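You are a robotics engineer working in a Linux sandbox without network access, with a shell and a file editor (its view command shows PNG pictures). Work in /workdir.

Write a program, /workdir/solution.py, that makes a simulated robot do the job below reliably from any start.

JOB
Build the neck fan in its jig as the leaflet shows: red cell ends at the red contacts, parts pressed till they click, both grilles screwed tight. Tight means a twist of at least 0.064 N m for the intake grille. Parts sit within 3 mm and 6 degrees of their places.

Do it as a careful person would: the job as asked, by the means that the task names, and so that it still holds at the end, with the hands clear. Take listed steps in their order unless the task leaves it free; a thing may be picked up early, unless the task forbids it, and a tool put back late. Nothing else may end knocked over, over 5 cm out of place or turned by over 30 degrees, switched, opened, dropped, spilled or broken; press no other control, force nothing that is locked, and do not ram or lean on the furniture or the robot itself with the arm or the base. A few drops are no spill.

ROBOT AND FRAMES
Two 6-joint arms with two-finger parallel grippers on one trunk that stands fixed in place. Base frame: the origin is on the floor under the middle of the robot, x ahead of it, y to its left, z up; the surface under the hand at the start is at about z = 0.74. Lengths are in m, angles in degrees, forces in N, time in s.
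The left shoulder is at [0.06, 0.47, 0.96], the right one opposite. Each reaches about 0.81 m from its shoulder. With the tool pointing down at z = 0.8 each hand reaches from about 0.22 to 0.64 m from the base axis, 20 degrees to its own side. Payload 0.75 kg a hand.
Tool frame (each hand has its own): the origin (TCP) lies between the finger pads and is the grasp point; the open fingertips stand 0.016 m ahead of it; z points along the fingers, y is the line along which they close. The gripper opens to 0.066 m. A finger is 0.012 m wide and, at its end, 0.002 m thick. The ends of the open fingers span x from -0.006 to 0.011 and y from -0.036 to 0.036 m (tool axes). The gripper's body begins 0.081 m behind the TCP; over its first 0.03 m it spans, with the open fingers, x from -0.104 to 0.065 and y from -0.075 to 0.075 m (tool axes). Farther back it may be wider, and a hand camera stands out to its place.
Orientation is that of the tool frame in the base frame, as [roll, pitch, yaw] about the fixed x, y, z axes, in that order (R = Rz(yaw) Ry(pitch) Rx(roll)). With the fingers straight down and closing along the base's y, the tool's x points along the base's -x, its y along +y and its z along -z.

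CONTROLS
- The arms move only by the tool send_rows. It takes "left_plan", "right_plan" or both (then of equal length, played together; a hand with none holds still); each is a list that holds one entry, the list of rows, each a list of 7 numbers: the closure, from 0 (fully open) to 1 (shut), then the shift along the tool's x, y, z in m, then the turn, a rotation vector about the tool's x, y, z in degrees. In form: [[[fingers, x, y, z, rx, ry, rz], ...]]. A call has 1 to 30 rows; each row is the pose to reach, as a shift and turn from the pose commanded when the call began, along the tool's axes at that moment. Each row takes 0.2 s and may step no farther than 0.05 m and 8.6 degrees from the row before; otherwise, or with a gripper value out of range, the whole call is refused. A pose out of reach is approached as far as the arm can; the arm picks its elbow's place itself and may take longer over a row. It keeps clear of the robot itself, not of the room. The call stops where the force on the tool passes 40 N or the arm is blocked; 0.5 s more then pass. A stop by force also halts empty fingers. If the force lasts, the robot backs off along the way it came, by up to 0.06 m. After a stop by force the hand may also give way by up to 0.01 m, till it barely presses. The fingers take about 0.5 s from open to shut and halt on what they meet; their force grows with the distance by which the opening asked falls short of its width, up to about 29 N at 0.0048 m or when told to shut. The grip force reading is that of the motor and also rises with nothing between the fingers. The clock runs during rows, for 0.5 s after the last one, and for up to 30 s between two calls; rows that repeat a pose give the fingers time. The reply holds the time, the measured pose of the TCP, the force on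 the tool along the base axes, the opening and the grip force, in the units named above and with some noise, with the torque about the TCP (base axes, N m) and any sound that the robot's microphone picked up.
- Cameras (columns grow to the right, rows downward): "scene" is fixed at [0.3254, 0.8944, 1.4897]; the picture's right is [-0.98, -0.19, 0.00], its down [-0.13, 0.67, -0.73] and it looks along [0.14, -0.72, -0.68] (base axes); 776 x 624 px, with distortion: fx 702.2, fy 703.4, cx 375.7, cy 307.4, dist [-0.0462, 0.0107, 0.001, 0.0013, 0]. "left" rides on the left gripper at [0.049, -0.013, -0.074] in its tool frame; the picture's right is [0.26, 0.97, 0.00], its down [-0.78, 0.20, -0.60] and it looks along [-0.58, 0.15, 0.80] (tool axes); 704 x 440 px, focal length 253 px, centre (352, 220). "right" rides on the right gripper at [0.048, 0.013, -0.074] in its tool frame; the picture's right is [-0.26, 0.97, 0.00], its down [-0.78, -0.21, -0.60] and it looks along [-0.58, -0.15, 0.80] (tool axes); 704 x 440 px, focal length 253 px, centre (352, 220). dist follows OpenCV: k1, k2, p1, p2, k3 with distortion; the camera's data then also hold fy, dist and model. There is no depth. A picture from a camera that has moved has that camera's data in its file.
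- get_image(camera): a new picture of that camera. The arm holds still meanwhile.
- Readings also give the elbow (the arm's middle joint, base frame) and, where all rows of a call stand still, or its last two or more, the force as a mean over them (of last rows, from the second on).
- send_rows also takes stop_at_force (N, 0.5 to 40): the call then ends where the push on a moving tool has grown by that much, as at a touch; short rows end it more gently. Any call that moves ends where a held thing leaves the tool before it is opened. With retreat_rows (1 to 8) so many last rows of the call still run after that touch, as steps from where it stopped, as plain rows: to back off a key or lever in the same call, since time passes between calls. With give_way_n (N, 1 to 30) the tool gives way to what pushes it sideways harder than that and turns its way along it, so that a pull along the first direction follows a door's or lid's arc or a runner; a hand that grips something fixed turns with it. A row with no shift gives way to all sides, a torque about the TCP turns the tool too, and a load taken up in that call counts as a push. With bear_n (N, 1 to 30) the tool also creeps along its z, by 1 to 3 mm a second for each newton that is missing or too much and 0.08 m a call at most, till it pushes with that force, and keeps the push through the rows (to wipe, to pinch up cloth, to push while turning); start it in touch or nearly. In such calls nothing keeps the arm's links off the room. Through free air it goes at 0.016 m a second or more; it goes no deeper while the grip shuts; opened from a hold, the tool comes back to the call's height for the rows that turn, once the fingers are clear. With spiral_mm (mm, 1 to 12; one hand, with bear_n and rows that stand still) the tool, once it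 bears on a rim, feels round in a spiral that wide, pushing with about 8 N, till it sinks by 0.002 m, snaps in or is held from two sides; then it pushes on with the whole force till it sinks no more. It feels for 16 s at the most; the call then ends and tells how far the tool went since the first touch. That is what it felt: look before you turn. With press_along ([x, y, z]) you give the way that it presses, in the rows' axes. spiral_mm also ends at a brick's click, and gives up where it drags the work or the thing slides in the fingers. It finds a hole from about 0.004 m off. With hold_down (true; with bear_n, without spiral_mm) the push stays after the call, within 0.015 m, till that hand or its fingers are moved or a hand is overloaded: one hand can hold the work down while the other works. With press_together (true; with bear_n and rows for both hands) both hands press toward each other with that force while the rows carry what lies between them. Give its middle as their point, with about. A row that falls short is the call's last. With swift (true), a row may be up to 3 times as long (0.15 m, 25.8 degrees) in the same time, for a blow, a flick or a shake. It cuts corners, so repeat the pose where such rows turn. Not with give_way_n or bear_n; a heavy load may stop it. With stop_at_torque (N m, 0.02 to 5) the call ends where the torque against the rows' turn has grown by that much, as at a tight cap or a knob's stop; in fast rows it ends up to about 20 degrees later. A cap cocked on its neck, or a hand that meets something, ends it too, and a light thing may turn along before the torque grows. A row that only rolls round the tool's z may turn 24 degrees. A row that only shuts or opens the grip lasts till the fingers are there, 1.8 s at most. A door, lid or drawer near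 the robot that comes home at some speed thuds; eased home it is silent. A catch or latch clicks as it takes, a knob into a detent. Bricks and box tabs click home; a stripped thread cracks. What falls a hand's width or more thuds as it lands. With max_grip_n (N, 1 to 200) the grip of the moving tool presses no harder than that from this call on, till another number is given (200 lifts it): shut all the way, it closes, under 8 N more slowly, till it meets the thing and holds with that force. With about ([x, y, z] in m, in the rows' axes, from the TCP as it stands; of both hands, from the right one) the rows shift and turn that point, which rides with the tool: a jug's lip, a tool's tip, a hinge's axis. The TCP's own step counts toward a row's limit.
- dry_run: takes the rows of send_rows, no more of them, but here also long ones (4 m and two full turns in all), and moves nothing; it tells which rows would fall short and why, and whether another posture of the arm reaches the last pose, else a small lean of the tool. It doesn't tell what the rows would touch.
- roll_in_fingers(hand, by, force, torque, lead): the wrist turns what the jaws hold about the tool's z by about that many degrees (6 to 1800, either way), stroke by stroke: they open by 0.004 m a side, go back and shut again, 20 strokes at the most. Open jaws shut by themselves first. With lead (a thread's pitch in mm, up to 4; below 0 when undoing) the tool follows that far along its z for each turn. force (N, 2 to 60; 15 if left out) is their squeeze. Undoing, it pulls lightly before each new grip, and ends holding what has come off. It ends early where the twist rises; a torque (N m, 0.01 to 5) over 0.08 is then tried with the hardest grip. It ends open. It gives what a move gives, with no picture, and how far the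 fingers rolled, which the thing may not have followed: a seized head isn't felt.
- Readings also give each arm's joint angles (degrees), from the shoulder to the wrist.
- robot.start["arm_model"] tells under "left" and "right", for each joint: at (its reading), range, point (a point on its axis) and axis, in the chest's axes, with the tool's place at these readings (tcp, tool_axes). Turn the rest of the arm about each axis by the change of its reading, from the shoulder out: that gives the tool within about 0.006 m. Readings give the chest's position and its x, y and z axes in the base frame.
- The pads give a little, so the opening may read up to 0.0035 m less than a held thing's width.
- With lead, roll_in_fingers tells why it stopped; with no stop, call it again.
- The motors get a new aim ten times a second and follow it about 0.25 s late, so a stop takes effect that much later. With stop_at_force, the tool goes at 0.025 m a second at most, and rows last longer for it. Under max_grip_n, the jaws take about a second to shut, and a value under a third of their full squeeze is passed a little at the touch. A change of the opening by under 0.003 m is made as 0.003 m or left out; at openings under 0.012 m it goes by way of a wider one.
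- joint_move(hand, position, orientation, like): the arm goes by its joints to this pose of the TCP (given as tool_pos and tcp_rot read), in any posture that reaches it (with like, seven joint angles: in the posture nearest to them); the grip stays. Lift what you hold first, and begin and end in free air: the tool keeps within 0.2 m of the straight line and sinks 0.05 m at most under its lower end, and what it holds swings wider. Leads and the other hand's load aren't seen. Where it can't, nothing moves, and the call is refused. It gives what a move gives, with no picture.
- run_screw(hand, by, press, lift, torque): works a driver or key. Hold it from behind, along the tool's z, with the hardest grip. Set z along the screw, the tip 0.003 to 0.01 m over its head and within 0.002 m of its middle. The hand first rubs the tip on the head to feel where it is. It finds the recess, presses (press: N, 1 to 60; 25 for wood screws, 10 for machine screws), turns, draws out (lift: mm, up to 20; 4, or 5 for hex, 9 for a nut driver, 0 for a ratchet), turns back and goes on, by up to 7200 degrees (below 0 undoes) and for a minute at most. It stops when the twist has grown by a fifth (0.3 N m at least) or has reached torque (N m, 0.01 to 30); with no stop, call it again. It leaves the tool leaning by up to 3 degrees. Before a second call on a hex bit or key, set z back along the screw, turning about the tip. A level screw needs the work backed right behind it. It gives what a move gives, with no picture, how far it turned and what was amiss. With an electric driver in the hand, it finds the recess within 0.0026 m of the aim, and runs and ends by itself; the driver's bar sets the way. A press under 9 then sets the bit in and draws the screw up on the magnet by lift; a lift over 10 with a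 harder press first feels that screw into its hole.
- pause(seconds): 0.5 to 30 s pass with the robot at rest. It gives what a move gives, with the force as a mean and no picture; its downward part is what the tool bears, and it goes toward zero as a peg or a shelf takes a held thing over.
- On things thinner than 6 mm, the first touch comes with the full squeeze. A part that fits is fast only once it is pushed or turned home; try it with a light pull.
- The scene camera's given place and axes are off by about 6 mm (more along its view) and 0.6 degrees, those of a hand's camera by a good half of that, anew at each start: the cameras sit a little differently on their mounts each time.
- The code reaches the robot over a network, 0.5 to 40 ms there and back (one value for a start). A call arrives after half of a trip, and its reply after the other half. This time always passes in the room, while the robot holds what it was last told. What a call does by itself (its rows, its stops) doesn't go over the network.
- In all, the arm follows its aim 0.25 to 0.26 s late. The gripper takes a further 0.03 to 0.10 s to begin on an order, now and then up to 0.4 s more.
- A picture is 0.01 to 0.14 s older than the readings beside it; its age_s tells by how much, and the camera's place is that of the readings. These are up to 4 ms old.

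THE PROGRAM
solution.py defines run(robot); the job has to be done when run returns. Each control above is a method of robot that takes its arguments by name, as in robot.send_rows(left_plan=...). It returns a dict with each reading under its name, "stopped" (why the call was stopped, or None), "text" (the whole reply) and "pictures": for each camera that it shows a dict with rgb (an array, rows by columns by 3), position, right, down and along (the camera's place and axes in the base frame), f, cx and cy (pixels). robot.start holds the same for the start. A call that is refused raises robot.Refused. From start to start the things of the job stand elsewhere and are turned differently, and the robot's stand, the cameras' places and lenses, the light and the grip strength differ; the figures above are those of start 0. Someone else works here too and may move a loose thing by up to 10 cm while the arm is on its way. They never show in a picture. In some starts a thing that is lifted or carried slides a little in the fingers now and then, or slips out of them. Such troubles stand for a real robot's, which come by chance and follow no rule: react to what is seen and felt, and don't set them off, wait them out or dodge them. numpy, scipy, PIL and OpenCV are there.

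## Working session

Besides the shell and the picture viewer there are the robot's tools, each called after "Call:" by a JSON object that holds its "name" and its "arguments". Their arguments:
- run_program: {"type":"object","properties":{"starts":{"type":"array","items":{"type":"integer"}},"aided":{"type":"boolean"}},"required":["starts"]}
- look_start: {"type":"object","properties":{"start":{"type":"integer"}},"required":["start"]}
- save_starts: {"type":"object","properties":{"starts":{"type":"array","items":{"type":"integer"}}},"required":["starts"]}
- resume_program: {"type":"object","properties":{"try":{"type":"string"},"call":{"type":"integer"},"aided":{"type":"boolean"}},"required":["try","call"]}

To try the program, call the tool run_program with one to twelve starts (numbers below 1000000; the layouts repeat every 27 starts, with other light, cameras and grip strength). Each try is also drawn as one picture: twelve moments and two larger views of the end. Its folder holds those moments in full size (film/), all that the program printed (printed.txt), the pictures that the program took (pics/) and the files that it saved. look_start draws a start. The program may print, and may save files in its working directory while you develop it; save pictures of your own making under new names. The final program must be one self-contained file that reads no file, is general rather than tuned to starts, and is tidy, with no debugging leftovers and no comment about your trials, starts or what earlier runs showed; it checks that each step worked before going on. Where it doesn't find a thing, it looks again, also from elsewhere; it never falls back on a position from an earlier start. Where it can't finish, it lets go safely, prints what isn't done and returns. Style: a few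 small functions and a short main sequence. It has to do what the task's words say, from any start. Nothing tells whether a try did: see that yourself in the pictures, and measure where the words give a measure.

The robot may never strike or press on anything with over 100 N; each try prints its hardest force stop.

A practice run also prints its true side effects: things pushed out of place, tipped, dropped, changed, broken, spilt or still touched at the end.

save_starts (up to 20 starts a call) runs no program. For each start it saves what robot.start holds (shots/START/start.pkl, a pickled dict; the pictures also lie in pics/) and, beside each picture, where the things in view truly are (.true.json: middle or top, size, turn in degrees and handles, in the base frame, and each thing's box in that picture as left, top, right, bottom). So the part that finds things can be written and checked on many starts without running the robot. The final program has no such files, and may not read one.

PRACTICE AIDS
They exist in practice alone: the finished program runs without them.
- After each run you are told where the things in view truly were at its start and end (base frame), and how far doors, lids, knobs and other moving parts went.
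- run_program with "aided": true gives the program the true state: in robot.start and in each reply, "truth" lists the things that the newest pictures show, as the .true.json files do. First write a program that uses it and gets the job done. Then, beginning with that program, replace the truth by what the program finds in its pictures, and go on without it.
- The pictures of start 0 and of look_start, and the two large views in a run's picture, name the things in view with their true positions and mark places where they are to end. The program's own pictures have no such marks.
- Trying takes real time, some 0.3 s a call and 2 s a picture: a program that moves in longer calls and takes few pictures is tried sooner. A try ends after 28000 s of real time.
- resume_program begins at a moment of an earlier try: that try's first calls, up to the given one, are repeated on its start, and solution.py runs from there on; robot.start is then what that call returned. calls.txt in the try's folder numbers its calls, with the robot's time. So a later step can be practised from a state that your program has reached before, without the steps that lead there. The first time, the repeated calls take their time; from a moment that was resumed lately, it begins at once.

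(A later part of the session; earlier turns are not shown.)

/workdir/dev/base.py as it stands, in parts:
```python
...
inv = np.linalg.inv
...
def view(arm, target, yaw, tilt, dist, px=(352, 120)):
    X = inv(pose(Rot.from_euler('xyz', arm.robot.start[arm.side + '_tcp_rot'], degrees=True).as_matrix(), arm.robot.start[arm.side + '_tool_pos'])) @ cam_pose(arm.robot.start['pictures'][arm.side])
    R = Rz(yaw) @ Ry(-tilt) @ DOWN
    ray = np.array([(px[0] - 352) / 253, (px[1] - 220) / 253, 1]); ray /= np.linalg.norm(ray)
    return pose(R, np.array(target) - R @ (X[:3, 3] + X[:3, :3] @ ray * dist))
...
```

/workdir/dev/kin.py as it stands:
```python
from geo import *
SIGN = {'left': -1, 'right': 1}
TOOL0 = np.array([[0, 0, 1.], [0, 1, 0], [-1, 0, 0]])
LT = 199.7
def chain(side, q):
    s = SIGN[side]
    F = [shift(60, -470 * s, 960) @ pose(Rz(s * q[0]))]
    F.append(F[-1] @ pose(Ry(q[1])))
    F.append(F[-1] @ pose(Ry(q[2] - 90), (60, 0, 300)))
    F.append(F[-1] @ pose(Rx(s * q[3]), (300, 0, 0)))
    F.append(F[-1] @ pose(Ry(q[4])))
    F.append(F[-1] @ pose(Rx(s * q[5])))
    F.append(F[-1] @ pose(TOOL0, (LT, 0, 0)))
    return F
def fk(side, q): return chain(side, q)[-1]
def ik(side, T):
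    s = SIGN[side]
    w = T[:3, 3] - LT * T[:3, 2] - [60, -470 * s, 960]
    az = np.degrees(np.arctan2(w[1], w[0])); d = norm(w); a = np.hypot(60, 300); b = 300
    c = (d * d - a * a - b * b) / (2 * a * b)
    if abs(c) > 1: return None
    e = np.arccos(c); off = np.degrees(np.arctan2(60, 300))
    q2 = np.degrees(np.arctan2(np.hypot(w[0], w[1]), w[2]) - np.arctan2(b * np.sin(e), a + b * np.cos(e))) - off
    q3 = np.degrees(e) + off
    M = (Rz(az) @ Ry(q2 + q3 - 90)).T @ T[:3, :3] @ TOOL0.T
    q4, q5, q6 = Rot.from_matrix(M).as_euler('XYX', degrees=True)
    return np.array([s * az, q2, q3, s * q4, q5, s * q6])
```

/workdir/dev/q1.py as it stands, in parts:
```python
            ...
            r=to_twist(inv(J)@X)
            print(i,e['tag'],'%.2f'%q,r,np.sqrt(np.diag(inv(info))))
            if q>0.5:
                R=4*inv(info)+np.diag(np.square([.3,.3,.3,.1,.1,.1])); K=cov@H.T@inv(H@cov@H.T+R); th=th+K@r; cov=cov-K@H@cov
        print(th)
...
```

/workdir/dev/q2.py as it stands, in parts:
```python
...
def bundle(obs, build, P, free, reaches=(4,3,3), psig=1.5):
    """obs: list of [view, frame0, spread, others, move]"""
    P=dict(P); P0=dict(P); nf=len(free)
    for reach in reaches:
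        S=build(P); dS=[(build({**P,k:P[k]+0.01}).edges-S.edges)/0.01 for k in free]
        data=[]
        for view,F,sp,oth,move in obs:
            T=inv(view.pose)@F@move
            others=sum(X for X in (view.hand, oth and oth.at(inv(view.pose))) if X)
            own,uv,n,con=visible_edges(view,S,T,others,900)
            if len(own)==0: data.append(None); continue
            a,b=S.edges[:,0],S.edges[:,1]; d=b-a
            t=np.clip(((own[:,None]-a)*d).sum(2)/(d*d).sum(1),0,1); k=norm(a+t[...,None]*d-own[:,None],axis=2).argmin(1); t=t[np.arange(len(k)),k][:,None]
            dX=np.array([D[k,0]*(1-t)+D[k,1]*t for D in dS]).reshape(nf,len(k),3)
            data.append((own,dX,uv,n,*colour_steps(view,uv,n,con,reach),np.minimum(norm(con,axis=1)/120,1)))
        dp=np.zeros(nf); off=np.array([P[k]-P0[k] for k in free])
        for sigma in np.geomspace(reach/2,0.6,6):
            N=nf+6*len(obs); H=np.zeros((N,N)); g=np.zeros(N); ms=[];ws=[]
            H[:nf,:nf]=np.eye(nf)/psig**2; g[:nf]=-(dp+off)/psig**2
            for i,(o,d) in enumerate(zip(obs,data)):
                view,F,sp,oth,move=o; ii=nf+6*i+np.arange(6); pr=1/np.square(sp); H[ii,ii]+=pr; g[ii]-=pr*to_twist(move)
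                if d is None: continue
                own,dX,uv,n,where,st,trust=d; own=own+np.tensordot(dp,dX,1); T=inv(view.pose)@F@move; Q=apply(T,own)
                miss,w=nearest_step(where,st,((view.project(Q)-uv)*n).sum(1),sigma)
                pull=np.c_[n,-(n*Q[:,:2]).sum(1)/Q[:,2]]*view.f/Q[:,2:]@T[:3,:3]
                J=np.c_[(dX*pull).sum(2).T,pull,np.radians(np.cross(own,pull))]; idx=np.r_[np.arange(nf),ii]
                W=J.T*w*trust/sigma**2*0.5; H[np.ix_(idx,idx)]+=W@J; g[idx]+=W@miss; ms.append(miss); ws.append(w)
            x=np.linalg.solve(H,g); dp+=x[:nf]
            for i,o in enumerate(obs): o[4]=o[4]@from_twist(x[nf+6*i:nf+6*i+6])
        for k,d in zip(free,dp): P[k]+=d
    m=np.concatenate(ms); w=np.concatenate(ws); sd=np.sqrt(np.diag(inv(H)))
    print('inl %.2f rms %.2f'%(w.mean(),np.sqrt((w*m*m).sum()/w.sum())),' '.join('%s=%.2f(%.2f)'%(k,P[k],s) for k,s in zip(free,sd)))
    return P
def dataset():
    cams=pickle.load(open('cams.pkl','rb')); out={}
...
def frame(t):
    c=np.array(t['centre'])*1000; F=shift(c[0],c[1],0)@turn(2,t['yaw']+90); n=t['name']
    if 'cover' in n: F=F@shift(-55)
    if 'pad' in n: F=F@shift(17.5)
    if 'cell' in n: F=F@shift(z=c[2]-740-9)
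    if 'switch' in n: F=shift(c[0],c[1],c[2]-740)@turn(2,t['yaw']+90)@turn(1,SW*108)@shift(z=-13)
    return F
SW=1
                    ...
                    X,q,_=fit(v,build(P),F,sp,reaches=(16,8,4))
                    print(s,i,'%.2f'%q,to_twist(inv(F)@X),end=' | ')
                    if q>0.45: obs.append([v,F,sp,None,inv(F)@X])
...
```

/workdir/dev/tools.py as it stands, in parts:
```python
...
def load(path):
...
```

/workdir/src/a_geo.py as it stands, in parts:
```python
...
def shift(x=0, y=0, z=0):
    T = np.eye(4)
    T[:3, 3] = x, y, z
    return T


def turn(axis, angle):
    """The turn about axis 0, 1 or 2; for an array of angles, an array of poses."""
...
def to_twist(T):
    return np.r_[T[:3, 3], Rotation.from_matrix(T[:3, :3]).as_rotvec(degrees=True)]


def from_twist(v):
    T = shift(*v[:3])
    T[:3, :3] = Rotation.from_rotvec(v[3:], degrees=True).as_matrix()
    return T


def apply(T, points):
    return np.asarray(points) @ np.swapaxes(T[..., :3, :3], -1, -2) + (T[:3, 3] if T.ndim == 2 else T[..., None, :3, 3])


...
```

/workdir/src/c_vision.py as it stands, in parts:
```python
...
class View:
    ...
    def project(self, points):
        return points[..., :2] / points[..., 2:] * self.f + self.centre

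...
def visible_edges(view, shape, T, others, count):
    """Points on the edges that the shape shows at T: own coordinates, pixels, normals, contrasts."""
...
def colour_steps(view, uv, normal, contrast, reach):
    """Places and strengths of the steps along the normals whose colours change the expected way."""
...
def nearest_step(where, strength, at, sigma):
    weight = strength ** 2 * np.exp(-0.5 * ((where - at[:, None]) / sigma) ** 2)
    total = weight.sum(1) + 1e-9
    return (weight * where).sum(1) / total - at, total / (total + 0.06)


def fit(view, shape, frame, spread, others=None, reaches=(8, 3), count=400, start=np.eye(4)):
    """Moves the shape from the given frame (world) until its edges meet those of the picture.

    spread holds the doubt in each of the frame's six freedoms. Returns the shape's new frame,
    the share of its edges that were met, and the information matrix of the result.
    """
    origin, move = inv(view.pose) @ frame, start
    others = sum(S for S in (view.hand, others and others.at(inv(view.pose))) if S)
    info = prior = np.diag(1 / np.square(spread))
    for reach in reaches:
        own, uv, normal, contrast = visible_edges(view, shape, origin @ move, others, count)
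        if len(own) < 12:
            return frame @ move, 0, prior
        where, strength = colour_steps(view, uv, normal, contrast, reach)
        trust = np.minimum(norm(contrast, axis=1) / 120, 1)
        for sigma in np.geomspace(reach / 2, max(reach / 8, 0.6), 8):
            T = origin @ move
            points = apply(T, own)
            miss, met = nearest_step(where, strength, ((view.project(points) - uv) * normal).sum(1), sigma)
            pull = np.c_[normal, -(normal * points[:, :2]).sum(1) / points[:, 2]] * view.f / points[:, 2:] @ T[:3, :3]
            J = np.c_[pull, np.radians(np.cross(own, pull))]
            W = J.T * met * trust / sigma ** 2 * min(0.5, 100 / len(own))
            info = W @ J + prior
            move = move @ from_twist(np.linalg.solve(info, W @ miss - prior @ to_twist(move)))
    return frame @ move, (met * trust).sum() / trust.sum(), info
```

View /workdir/v/a.png

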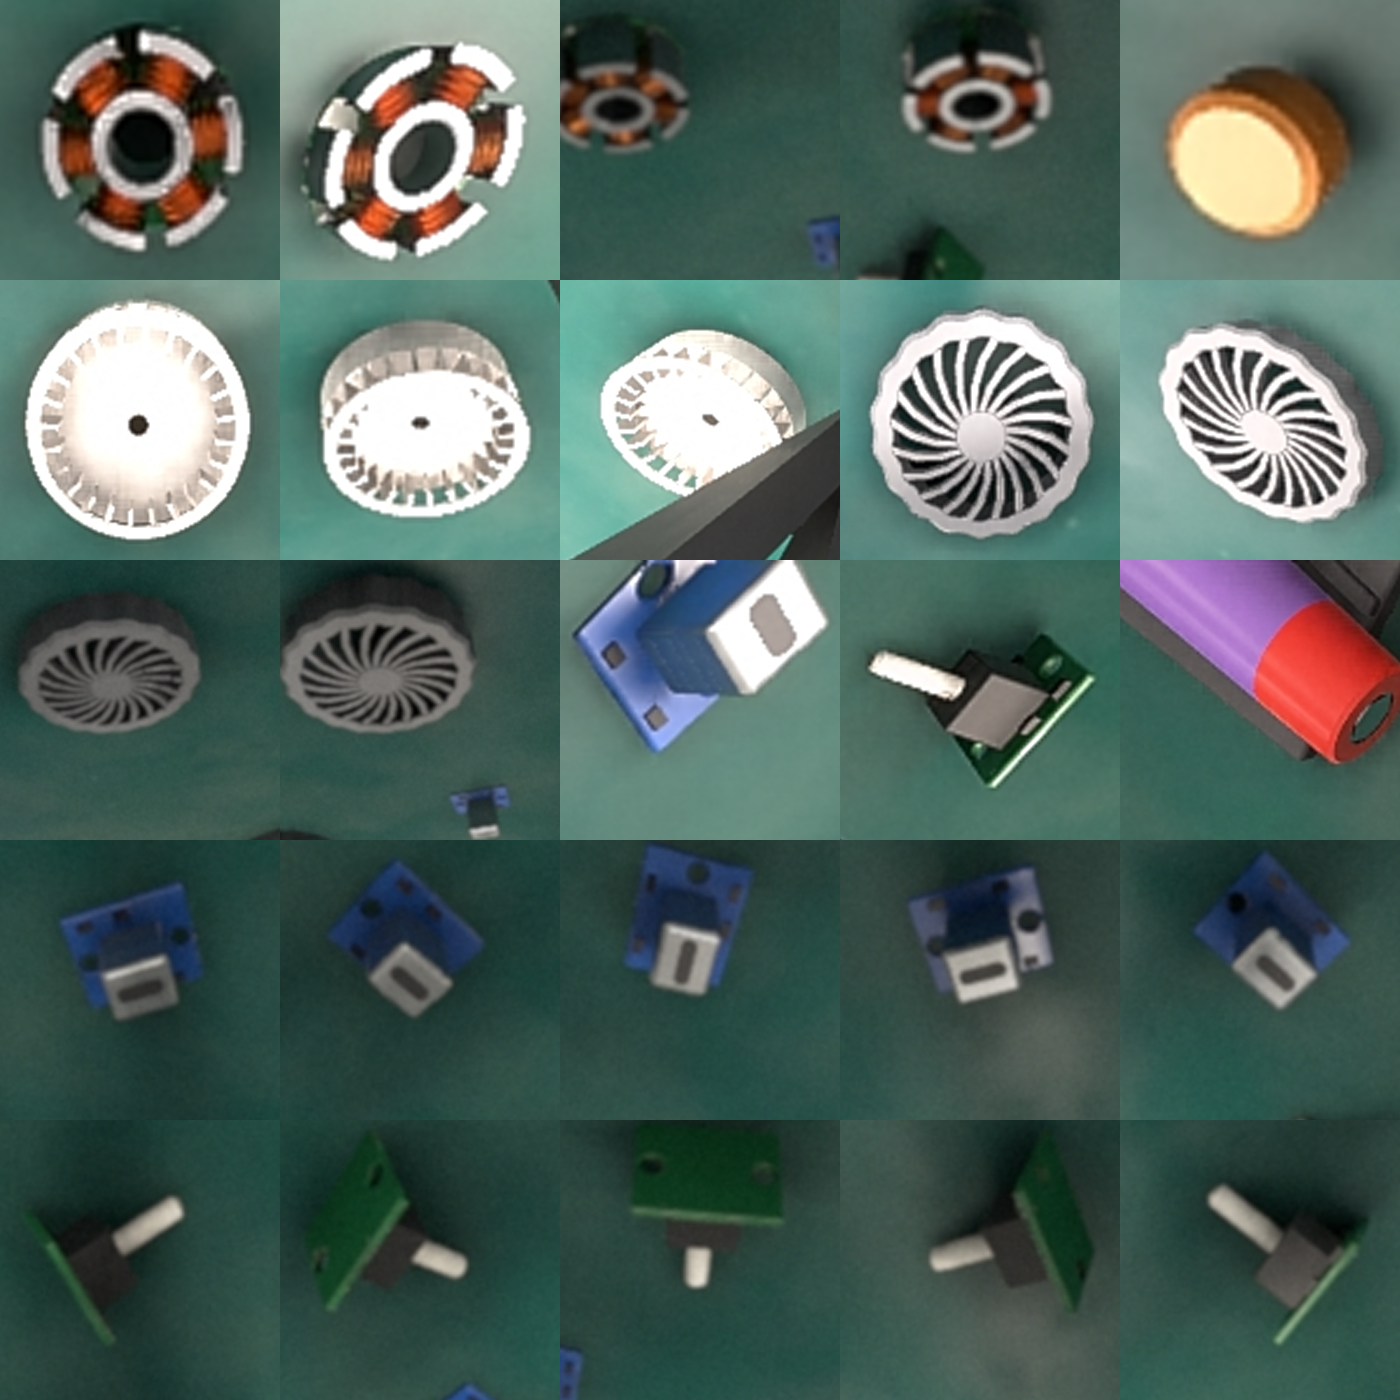

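```bash
cd /workdir/dev; python - <<'E'
s=open('/workdir/src/c_vision.py').read()
a=s.index('def fit(')
s=s[:a]+'''def fit(view, shape, frame, spread, others=None, reaches=(8, 3), count=400, start=np.eye(4)):
    """Moves the shape from the given frame (world) until its edges meet those of the picture.

    spread holds the doubt in each of the frame's six freedoms; a seventh unknown is how far bright
    areas bleed into dark ones. Returns the new frame, the share of edges met and the covariance.
    """
    origin, move, bleed = inv(view.pose) @ frame, start, 0
    others = sum(S for S in (view.hand, others and others.at(inv(view.pose))) if S)
    info = prior = np.diag(1 / np.square([*spread, 0.3]))
    for reach in reaches:
        own, uv, normal, contrast = visible_edges(view, shape, origin @ move, others, count)
        if len(own) < 12:
            return frame @ move, 0, inv(prior)[:6, :6]
        where, strength = colour_steps(view, uv, normal, contrast, reach)
        trust, darkward = np.minimum(norm(contrast, axis=1) / 120, 1), np.clip(contrast.sum(1) / -250, -1, 1)
        for sigma in np.geomspace(reach / 2, max(reach / 8, 0.6), 8):
            T = origin @ move
            points = apply(T, own)
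            at = ((view.project(points) - uv) * normal).sum(1) + bleed * darkward
            miss, met = nearest_step(where, strength, at, sigma)
            pull = np.c_[normal, -(normal * points[:, :2]).sum(1) / points[:, 2]] * view.f / points[:, 2:] @ T[:3, :3]
            J = np.c_[pull, np.radians(np.cross(own, pull)), darkward]
            W = J.T * met * trust / sigma ** 2 * min(0.5, 100 / len(own))
            info = W @ J + prior
            step = np.linalg.solve(info, W @ miss - prior @ [*to_twist(move), bleed])
            move, bleed = move @ from_twist(step[:6]), bleed + step[6]
    return frame @ move, (met * trust).sum() / trust.sum(), inv(info)[:6, :6]
'''
open('/workdir/src/c_vision.py','w').write(s)
s=open('q2.py').read()
s=s.replace("data.append((own,dX,uv,n,*colour_steps(view,uv,n,con,reach),np.minimum(norm(con,axis=1)/120,1)))","data.append((own,dX,uv,n,*colour_steps(view,uv,n,con,reach),np.minimum(norm(con,axis=1)/120,1),np.clip(con.sum(1)/-250,-1,1)))")
s=s.replace("own,dX,uv,n,where,st,trust=d;","own,dX,uv,n,where,st,trust,dk=d;")
s=s.replace("N=nf+6*len(obs)","N=nf+7*len(obs)").replace("ii=nf+6*i+np.arange(6); pr=1/np.square(sp); H[ii,ii]+=pr; g[ii]-=pr*to_twist(move)","ii=nf+7*i+np.arange(7); pr=1/np.square([*sp,0.15]); H[ii,ii]+=pr; g[ii]-=pr*np.r_[to_twist(move),bl[i]-0.1]")
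s=s.replace("((view.project(Q)-uv)*n).sum(1),sigma)","((view.project(Q)-uv)*n).sum(1)+bl[i]*dk,sigma)").replace("np.radians(np.cross(own,pull))]","np.radians(np.cross(own,pull)),dk]")
s=s.replace("o[4]=o[4]@from_twist(x[nf+6*i:nf+6*i+6])","o[4]=o[4]@from_twist(x[nf+7*i:nf+7*i+6]); bl[i]+=x[nf+7*i+6]").replace("nf=len(free)\n","nf=len(free); bl=np.zeros(len(obs))\n")
s=s.replace("    return P\n","    print('bleed',bl,'z',np.array([o[4][2,3] for o in obs]))\n    return P\n")
s=s.replace("@turn(2,t['yaw']+90)@turn(1,SW*108)@shift(z=-13)","@turn(2,t['yaw']+90)@turn(1,SW*108)@shift(z=-13)").replace("SW=1","SW=-1")
s=s.replace("print(s,i,'%.2f'%q,to_twist(inv(F)@X),end=' | ')","print(s,i,'%.2f'%q,to_twist(inv(F)@X).round(1) if 'swi' in name or 'cell' in name else '',end='|')")
open('q2.py','w').write(s)
s=open('q1.py').read().replace("np.diag(inv(info))","np.diag(info)").replace("4*inv(info)","4*info"); open('q1.py','w').write(s)
E
python q1.py >/dev/null; python q2.py motor impeller grille orange charge cell switch | cut -c1-600
```

```text
8 32 0.82 |8 33 0.77 |8 34 0.76 |8 37 0.70 |17 22 0.00 |17 23 0.72 |17 24 0.64 |17 29 0.73 |17 30 0.00 |17 31 0.80 |17 33 0.73 |17 35 0.79 |17 37 0.68 |
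blower motor 11
inl 0.79 rms 0.36 h=8.25(0.07) h2=8.15(0.07) r1=9.60(0.02) r2=5.46(0.02) r3=3.94(0.02)
bleed [0.27 0.18 0.46 0.19 0.41 0.48 0.49 0.37 0.44 0.5  0.46] z [2.29 1.8  2.74 1.72 1.48 1.29 0.8  0.56 0.82 0.77 1.02]
8 36 0.72 |8 37 0.70 |17 35 0.80 |17 37 0.03 |17 38 0.05 |
white impeller 3
inl 0.76 rms 0.40 r0=21.82(0.07) h0=8.73(1.42) h=18.24(0.18) r1=19.36(0.08) h2=14.97(0.32) r3=1.32(0.12)
bleed [0.23 0.36 0.18] z [ 2.15  1.32 -0.37]
8 38 0.81 |8 39 0.80 |17 26 0.61 |17 32 0.64 |17 34 0.73 |17 35 0.53 |17 36 0.70 |
intake grille 7
inl 0.68 rms 0.59 r0=23.45(0.09) h0=6.36(0.45) h=9.15(0.14) r1=19.05(0.04) r2=5.52(0.03)
bleed [-0.31 -0.27  0.24  0.33  0.29  0.36 -0.52] z [ 1.51  1.41  0.22  0.72  0.42  0.04 -0.57]
8 32 0.76 |8 34 0.74 |8 35 0.75 |
orange button 3
inl 0.83 rms 0.31 h0=8.72(0.27) h=8.65(0.27) r1=7.09(0.04)
bleed [0.19 0.36 0.35] z [0.12 0.39 0.43]
17 21 0.62 |17 22 0.56 |17 23 0.64 |17 24 0.49 |17 25 0.68 |17 26 0.60 |17 27 0.52 |17 28 0.56 |17 30 0.55 |17 32 0.61 |17 34 0.61 |
charge board 11
inl 0.69 rms 0.41 bx=19.13(0.05) t=1.49(0.08) hr=1.83(0.03) hy=8.85(0.04) sx=9.25(0.04) sy=11.29(0.04) h=15.84(0.09) ox=2.63(0.05) oy=8.03(0.09)
bleed [ 0.33  0.3   0.37  0.24  0.31  0.05 -0.01 -0.29  0.17 -0.03  0.28] z [ 0.31  0.71  0.53  0.64  0.56 -0.1   0.07 -0.38  0.12  0.63  0.39]
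8 26 0.61 [-0.1  0.   0.6 -0.3  1.2 -0. ]|8 27 0.69 [-0.3  0.1  2.1 -0.4  2.7 -0.4]|8 28 0.63 [-2.7 -1.3  4.3  4.5  6.5  3. ]|8 30 0.62 [-0.1 -0.4  0.2  0.6 -0.9 -1.3]|8 26 0.66 [-0.4  0.5  1.1  1.4  2.4 -0.3]|8 27 0.63 [ 0.3 -0.2 -0.6  0.9  0.7 -0.4]|8 28 0.65 [-0.9  0.4  0.4 -0.4  2.6 -0.1]|
purple cell 7
inl 0.70 rms 0.26 r=9.13(0.08) red=21.04(0.47) e=31.61(0.56) r2=4.00(1.50)
bleed [0.07 0.33 0.22 0.1  0.25 0.13 0.22] z [ 0.18  0.23 -0.52 -0.24  0.19  0.23 -0.27]
8 27 0.60 [-0.6 -0.1 -0.2  1.2 -2.5  3.8]|8 30 0.60 [ 1.9 -0.4  1.6 -0.5  4.9  1.8]|17 21 0.44 [ 0.2 -1.1  0.4 -3.8 -1.6  2.3]|17 22 0.57 [-3.6  0.5 -0.2  0.8  2.5  1.1]|17 23 0.43 [-1.9  2.   2.5  3.4  0.5  3.6]|17 25 0.38 [-0.9 -0.7  1.5  1.   0.2 -0.6]|17 26 0.75 [ 2.   1.6  0.5  5.1 -6.5  1.5]|17 27 0.47 [-0.5 -0.3  0.7  1.7  1.3  1.2]|17 28 0.45 [-2.  -2.   0.5  2.3  1.   1.3]|17 29 0.51 [-3.7 -1.5  0.3  1.3 -5.6  3.3]|17 30 0.57 [-3.8 -3.6 -0.7  2.  -3.3  2.3]|17 31 0.56 [-2.2 -0.2 -0.4  0.6  0.3 -0.5]|17 32 0.66 [-1.2 -0.7  0.2  1.2  0.3  1.2]|17 33 0.66 [-1.4 -0.3  4.1  0.9  2.1  1.4]|
switch board 11
inl 0.58 rms 0.38 bx=18.75(0.26) t=0.03(0.05) hr=2.43(0.18) hy=9.20(0.18) sx=11.95(0.22) sy=11.63(0.08) h0=9.95(0.06) r=2.06(0.03) h=24.01(0.10)
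bleed [ 0.14  0.04  0.2   0.14  0.03 -0.17  0.16 -0.07  0.38  0.13  0.11] z [ 1.22  0.87  1.82  1.64 -0.05  0.85  1.11  2.2   1.43  1.58  1.98]
```

View /workdir/v/a.png

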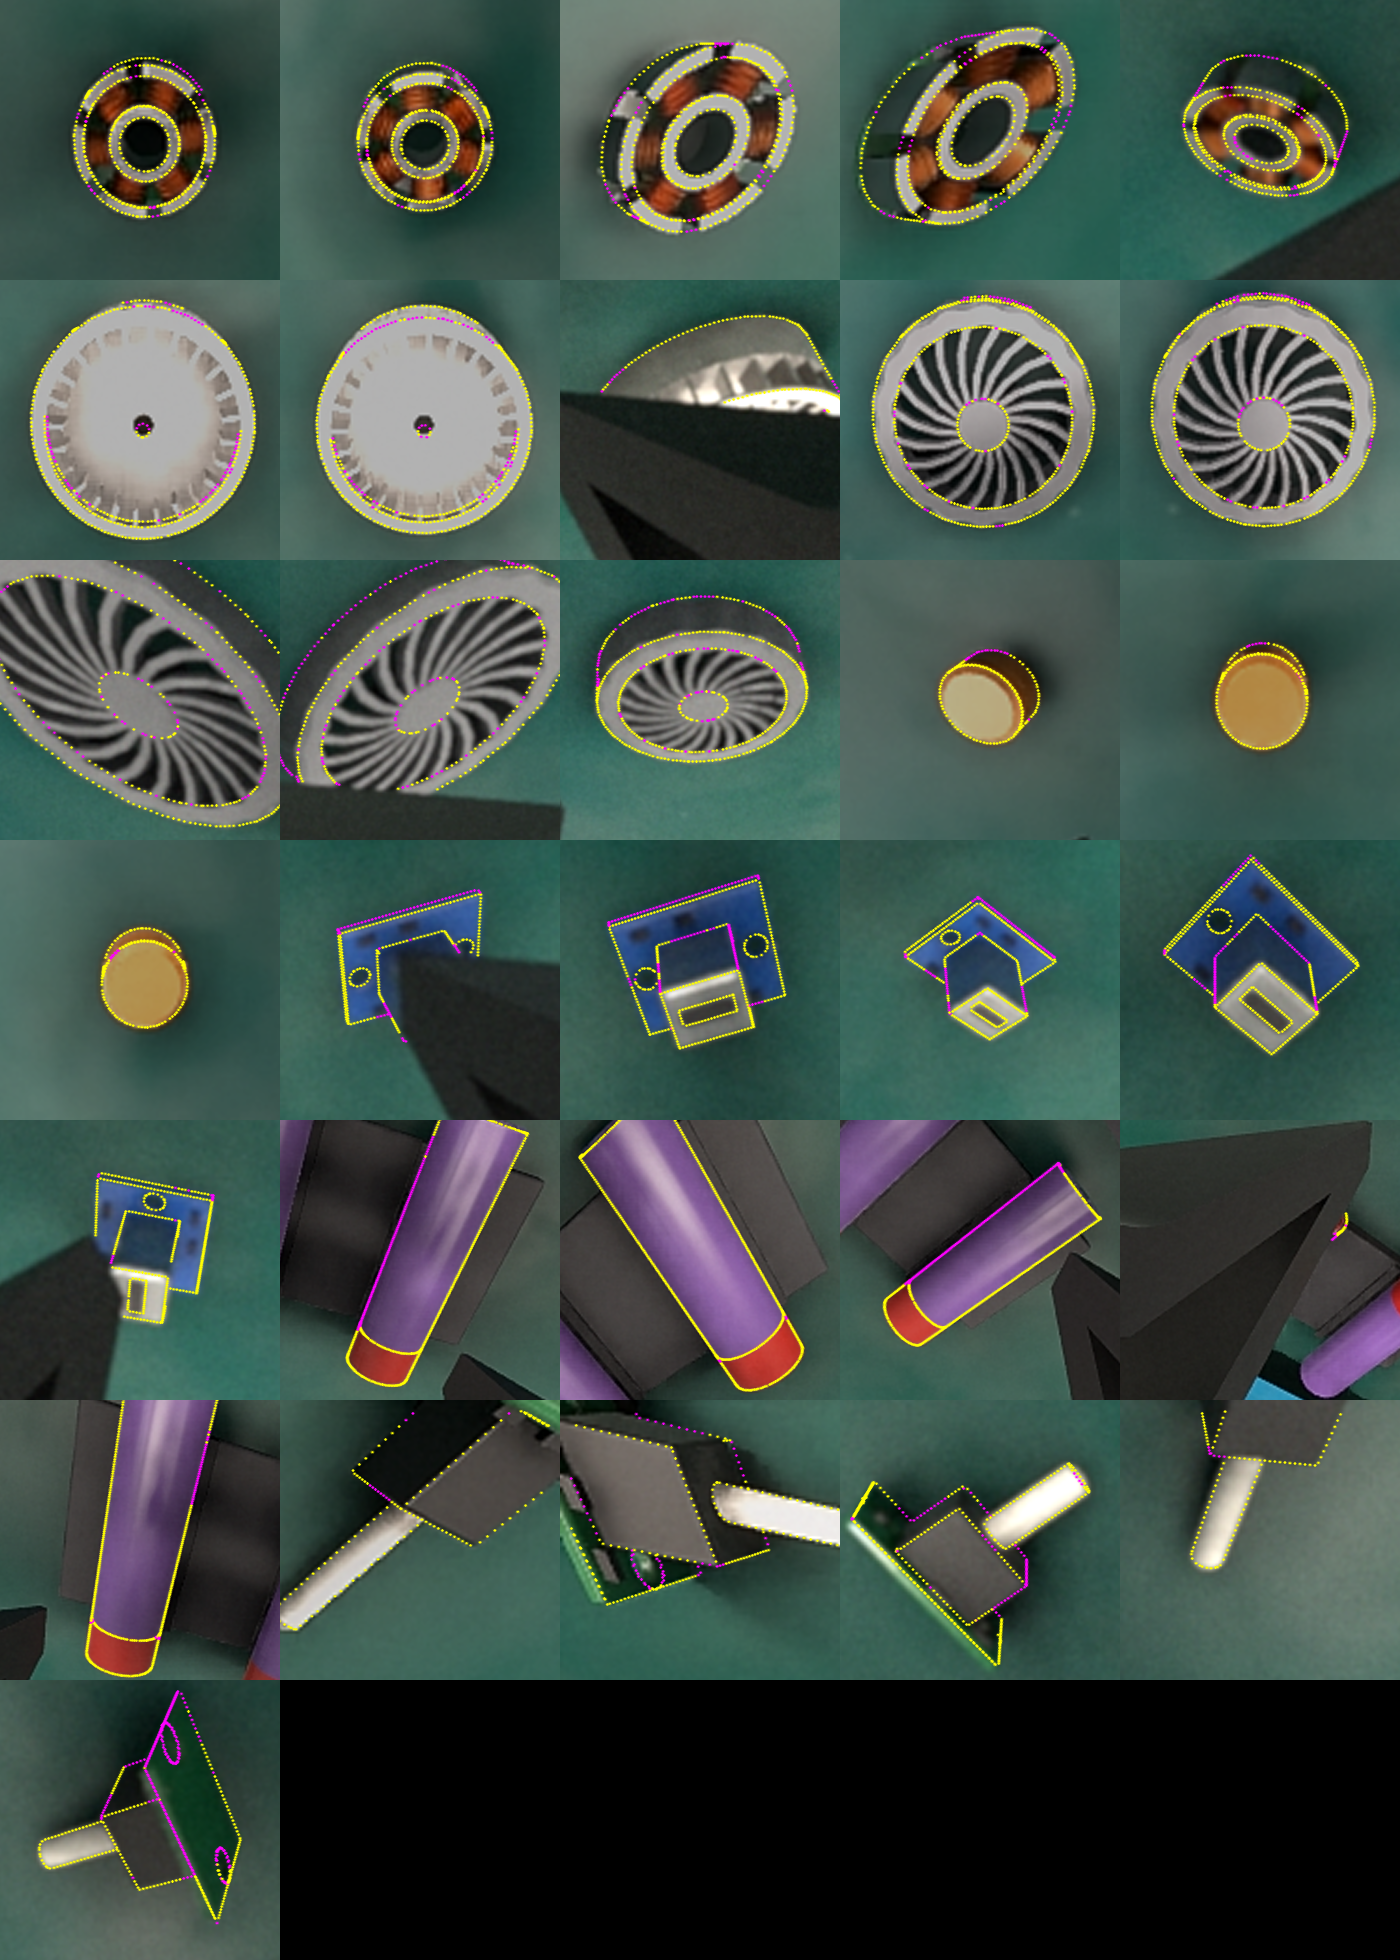

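```bash
cd /workdir/dev; python q2.py socket "button cover" pad | cut -c1-600
```

```text
8 8 0.87 |8 10 0.83 |8 12 0.81 |8 20 0.74 |8 21 0.67 |8 22 0.67 |8 23 0.77 |8 24 0.78 |8 31 0.89 |
socket cover 9
inl 0.90 rms 0.25 i0=0.13(0.05) h0=15.65(0.38) i1=0.72(0.04) h=18.14(0.09) hr=18.41(0.04) hx=-0.11(0.06) vx=2.12(0.06) vy=18.12(0.11) v0=41.10(0.08) vp=6.04(0.01) sx=4.86(0.16) sy=10.62(0.24) s0=119.43(0.11)
bleed [ 0.03  0.05 -0.01  0.04 -0.06 -0.03 -0.19 -0.07  0.09] z [ 0.58  0.07 -0.13  0.2   0.19 -0.08 -1.25 -0.59  0.27]
8 20 0.69 |8 22 0.74 |8 23 0.75 |8 24 0.61 |8 25 0.60 |
button cover 5
inl 0.89 rms 0.26 i0=-0.06(0.06) h0=15.23(0.46) i1=0.58(0.05) h=18.16(0.16) hr=18.41(0.05) hx=-0.23(0.06) vx=2.12(0.08) vy=18.00(0.12) v0=47.18(0.09) vp=6.01(0.01) br=3.92(0.09) b0=119.39(0.14)
bleed [-0.1  -0.03  0.14 -0.15 -0.11] z [-0.13 -0.16  1.38 -0.37 -0.57]
8 15 0.69 |8 37 0.73 |8 38 0.60 |8 40 0.69 |8 41 0.75 |
neck pad 5
inl 0.68 rms 0.22 ri=54.25(0.19) ro=78.54(0.22) ai=65.29(0.17) am=65.06(0.17) ao=68.56(0.16) h=13.75(0.13)
bleed [0.04 0.2  0.09 0.09 0.15] z [-0.7   0.2  -0.01 -0.08  0.37]
```

View /workdir/v/a.png

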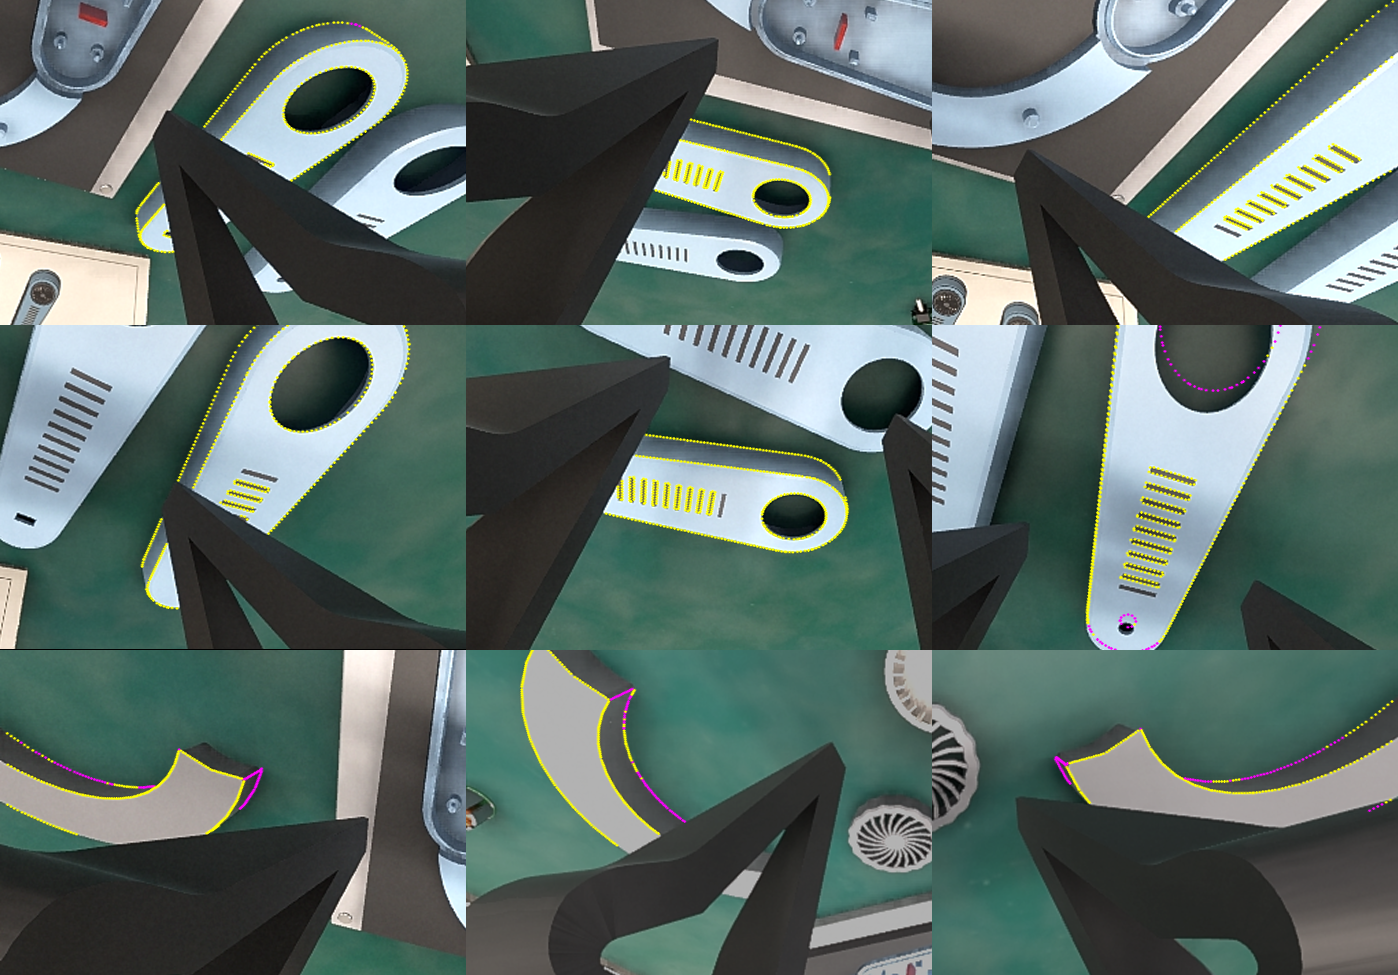

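```bash
cd /workdir/dev; cat > s1.py <<'E'
from parts1 import *
import kin,re
L=[e for r in ('005_start8','007_start17') for e in pickle.load(open(f'/workdir/runs/{r}/log.pkl','rb')) if e['kind']!='pic']
print(L[3]['text'][:1500])
def jac(side,q):
    T=kin.fk(side,q); J=[]
    for d in np.eye(6):
        U=kin.fk(side,q+1e-3*d); J.append(np.r_[(U-T)[:3,3]/1000,Rotation.from_matrix(U[:3,:3]@T[:3,:3].T).as_rotvec()]/np.radians(1e-3))
    return np.array(J).T
R=[]
for e in L:
    T=e['T'].copy();C=e['C'].copy(); T[:3,3]*=1000; C[:3,3]*=1000
    s=e['side']; q=kin.ik(s,T); c=kin.ik(s,C)
    if q is None or c is None: continue
    m=re.search(s+r'_moment: (\[.*?\])',e['text'])
    if not m: continue
    tau=jac(s,q).T@np.r_[e['f'],eval(m.group(1))]
    F=kin.chain(s,q); az=F[0][:3,0]
    rad=lambda p:(p-F[0][:3,3])@az/1000
    R.append((c-q,tau,rad(F[2][:3,3]),rad(F[4][:3,3]),rad(F[6][:3,3]),T[2,3],q))
print(len(R))
d=np.array([r[0] for r in R]); tau=np.array([r[1] for r in R]); G=np.array([[1,r[2],r[3],r[4]] for r in R])
ok=np.abs(d).max(1)<2.5
for j in range(6):
    A=np.c_[d[:,j],G][ok]; x=np.linalg.lstsq(A,tau[ok,j],rcond=None)[0]; print(j,'tau=',x,'res',np.std(A@x-tau[ok,j]),'range',np.percentile(tau[ok,j],[5,25,75,95]),np.percentile(d[ok,j],[5,25,75,95]))
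for r in R[:40]: print(r[0],r[1],round(r[3],2))
E
python s1.py
```

```text
t: 9.0
left_tool_pos: [0.4027, 0.1321, 0.9184]
left_tcp_rot: [-179.9, 0.0, 60.4]
left_force: [-5.4, 3.9, -0.9]
left_mean force: [-5.08, 4.2, -0.61]
left_moment: [-0.02, 0.02, 0.03]
left_gripper_width: 0.066
left_finger_force: 0.1
left_joint angles: [44.6, 27.8, 0.0, 77.6, 0.0, 74.8, -75.0]
left_elbow: [0.197, 0.335, 1.198]
right_tool_pos: [0.2997, -0.3487, 0.9989]
right_tcp_rot: [179.7, -0.3, 179.9]
right_force: [2.4, 1.7, 1.1]
right_mean force: [2.59, 2.19, 0.65]
right_moment: [-0.03, 0.03, -0.03]
right_gripper_width: 0.066
right_finger_force: 0.0
right_joint angles: [26.6, -15.6, 0.0, 118.4, 0.4, 77.4, 26.5]
right_elbow: [0.0391, -0.48, 1.2647]
left joints allow a turn about the tool's z of: [100.0, -250.0]
chest position: [0.0, 0.0, 0.9599]
chest axes: [[1.0, 0.0, 0.0], [0.0, 1.0, 0.0], [0.0, 0.0, 1.0]]
110
0 tau= [-0.2   0.44 -0.52  1.65 -2.41] res 0.29780723402096404 range [-0.71 -0.26  0.11  0.47] [-0.41 -0.16  0.26  0.37]
1 tau= [-0.02  0.1   0.21  4.51 -4.27] res 0.4372757520623086 range [-0.68 -0.1   0.44  0.9 ] [-1.34 -0.75  0.27  0.51]
2 tau= [-2.48 -0.77 10.19  3.32 -4.89] res 0.817100864589973 range [-1.92 -1.2   1.51  2.11] [-0.57 -0.21  0.47  0.77]
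3 tau= [-0.08 -0.02 -0.16 -0.03  0.13] res 0.1157463566788573 range [-0.2  -0.06  0.07  0.22] [-0.94 -0.41  0.19  0.58]
4 tau= [ 1.02 -1.6   4.14  4.11 -1.78] res 0.9030238408114185 range [-1.49 -0.81  0.85  1.52] [-0.54 -0.27  0.04  0.26]
5 tau= [-0.07 -0.01 -0.09 -0.04  0.12] res 0.040489530225994476 range [-0.06 -0.03  0.04  0.08] [-0.56 -0.22  0.43  0.83]
[-0.06 -0.34  0.14 -0.37  0.16 -0.08] [ 0.13 -0.22 -1.59  0.1  -0.84  0.06] 0.27
[-0.21  0.65 -0.83 -0.15  0.04  0.03] [0.09 0.74 2.12 0.01 1.37 0.06] 0.48
[-0.28 -0.75  0.52 -0.12 -0.11 -0.04] [ 0.32 -0.52 -1.88  0.12 -1.18  0.07] 0.48
[-0.38  0.45 -0.54 -0.03 -0.01 -0.77] [0.46 0.71 2.1  0.23 1.31 0.03] 0.48
[ 0.3   0.13 -0.16 -0.06 -0.27  0.43] [-0.11  0.43  1.09 -0.06  0.74 -0.06] 0.49
[ 0.24  0.21 -0.2   0.07 -0.13  0.23] [-0.1   1.    2.19 -0.02  1.29 -0.05] 0.5
[-0.39  0.16  0.05  0.04 -0.3   0.2 ] [ 0.47  0.21  0.77  0.18  0.61 -0.02] 0.5
[ 0.3  -0.59  0.46 -0.24 -0.28 -0.04] [ 0.07  0.41 -1.18  0.02 -0.81  0.03] 0.38
[-0.38 -0.11 -0.22 -0.07 -0.16 -0.11] [-0.06  0.71  1.2  -0.1   0.45  0.01] 0.38
[ 0.26  0.51 -0.3  -0.14 -0.02  0.36] [ 0.16  0.34  1.3   0.11  0.7  -0.04] 0.39
[ 0.39  0.54 -0.34 -0.23  0.04  0.34] [-0.1   0.4   1.14 -0.07  0.64 -0.06] 0.39
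[-0.31  0.44 -0.49 -0.38  0.05 -0.49] [0.04 0.89 2.11 0.16 1.16 0.1 ] 0.46
[-0.21  0.32 -0.34 -0.31 -0.   -0.23] [0.17 0.59 2.11 0.05 1.19 0.07] 0.46
[ 0.29  0.42 -0.34 -0.41  0.05  0.89] [ 0.04  0.27  1.82  0.01  1.14 -0.05] 0.48
[ 0.33  0.27 -0.1  -0.42 -0.3   0.82] [-0.37  0.79  2.07 -0.05  1.13 -0.04] 0.48
[ 0.29  0.19 -0.14 -0.21 -0.13  0.13] [ 0.61  0.73  2.14  0.21  1.69 -0.09] 0.56
[-0.3  -1.57  0.84 -0.18 -0.32 -0.56] [-0.13 -0.55 -2.34 -0.01 -1.81  0.09] 0.55
[-0.21 -0.23  0.13 -0.43 -0.45 -0.16] [-0.47  0.8   1.91 -0.21  1.33  0.05] 0.55
[ 0.26 -0.07  0.38 -0.08 -0.56  0.47] [-0.2   0.68  2.29  0.01  1.86 -0.03] 0.56
[ 0.3   0.13 -0.03 -0.26  0.08  0.35] [-0.15  0.28  0.39 -0.06  0.29 -0.07] 0.56
[ 0.05 -1.68  1.22 -0.16 -0.75 -0.32] [-0.01 -0.38 -2.32 -0.01 -1.83  0.06] 0.55
[-0.29 -0.99  0.28  0.22 -0.48 -0.33] [0.03 1.07 1.31 0.02 0.63 0.07] 0.55
[ 0.32 -1.38  0.81 -0.08 -0.28  0.62] [-0.03  0.02 -1.84 -0.04 -1.47 -0.03] 0.52
[ 0.37 -1.22  0.73  0.19 -0.34  0.28] [-0.6   0.55 -1.78 -0.22 -1.59 -0.05] 0.51
[ 0.31 -1.28  0.86  0.21 -0.52 -0.22] [-0.57  0.54 -0.92 -0.17 -0.9   0.06] 0.49
[-0.16 -1.16  0.76  0.04 -0.54 -0.07] [ 0.11  0.41 -1.07  0.05 -0.89  0.08] 0.49
[-0.32 -0.8   0.54 -0.37 -0.01  0.46] [ 0.06 -0.19 -1.85 -0.01 -1.08 -0.05] 0.37
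[-0.15  0.32 -0.36 -0.66 -0.27 -0.01] [0.16 0.09 1.52 0.05 1.08 0.03] 0.46
[ 0.25 -0.01  0.2  -0.68 -0.27 -0.09] [-0.23  0.06  0.2   0.    0.18  0.07] 0.46
[-0.45 -1.08  0.37 -0.57 -0.    0.59] [-0.08 -0.23 -2.09  0.   -1.33 -0.01] 0.45
[-0.43 -1.14  0.63 -0.58 -0.48  0.69] [ 0.18  0.23 -1.61  0.06 -1.15 -0.04] 0.45
[-0.4  -0.83  0.21 -0.92 -0.26  0.11] [ 0.16  0.73 -0.14  0.19 -0.34  0.08] 0.45
[ 0.28 -1.34  0.72 -1.01 -0.53  0.35] [-0.36  0.14 -1.71 -0.06 -1.19  0.07] 0.45
[-0.42 -1.31  0.77 -0.94 -0.47  0.83] [ 0.2   0.2  -1.4   0.07 -1.01 -0.05] 0.44
[-0.43 -1.17  0.6  -0.91 -0.32  0.89] [-0.1   0.14 -1.42 -0.02 -1.06 -0.03] 0.44
[ 0.5  -0.4   0.73 -0.88 -0.25  0.76] [-0.1  -0.16 -1.57 -0.01 -0.75  0.02] 0.23
[  2.5    0.3   -0.21  -0.29   0.08 -33.45] [-0.14  0.31 -0.16 -0.03 -0.23  0.03] 0.23
[-1.86 -0.91  1.84 -0.08 -0.21 34.23] [-0.26 -0.21 -1.34 -0.27 -0.7  -0.14] 0.21
[-2.52 -1.39  2.55 -0.07 -0.43 56.74] [-0.47 -0.08 -1.17 -0.38 -0.59 -0.17] 0.21
[-19.5  -10.71  17.79  -0.97  -6.74  39.89] [0.18 0.11 1.19 0.16 0.69 0.08] 0.3
```

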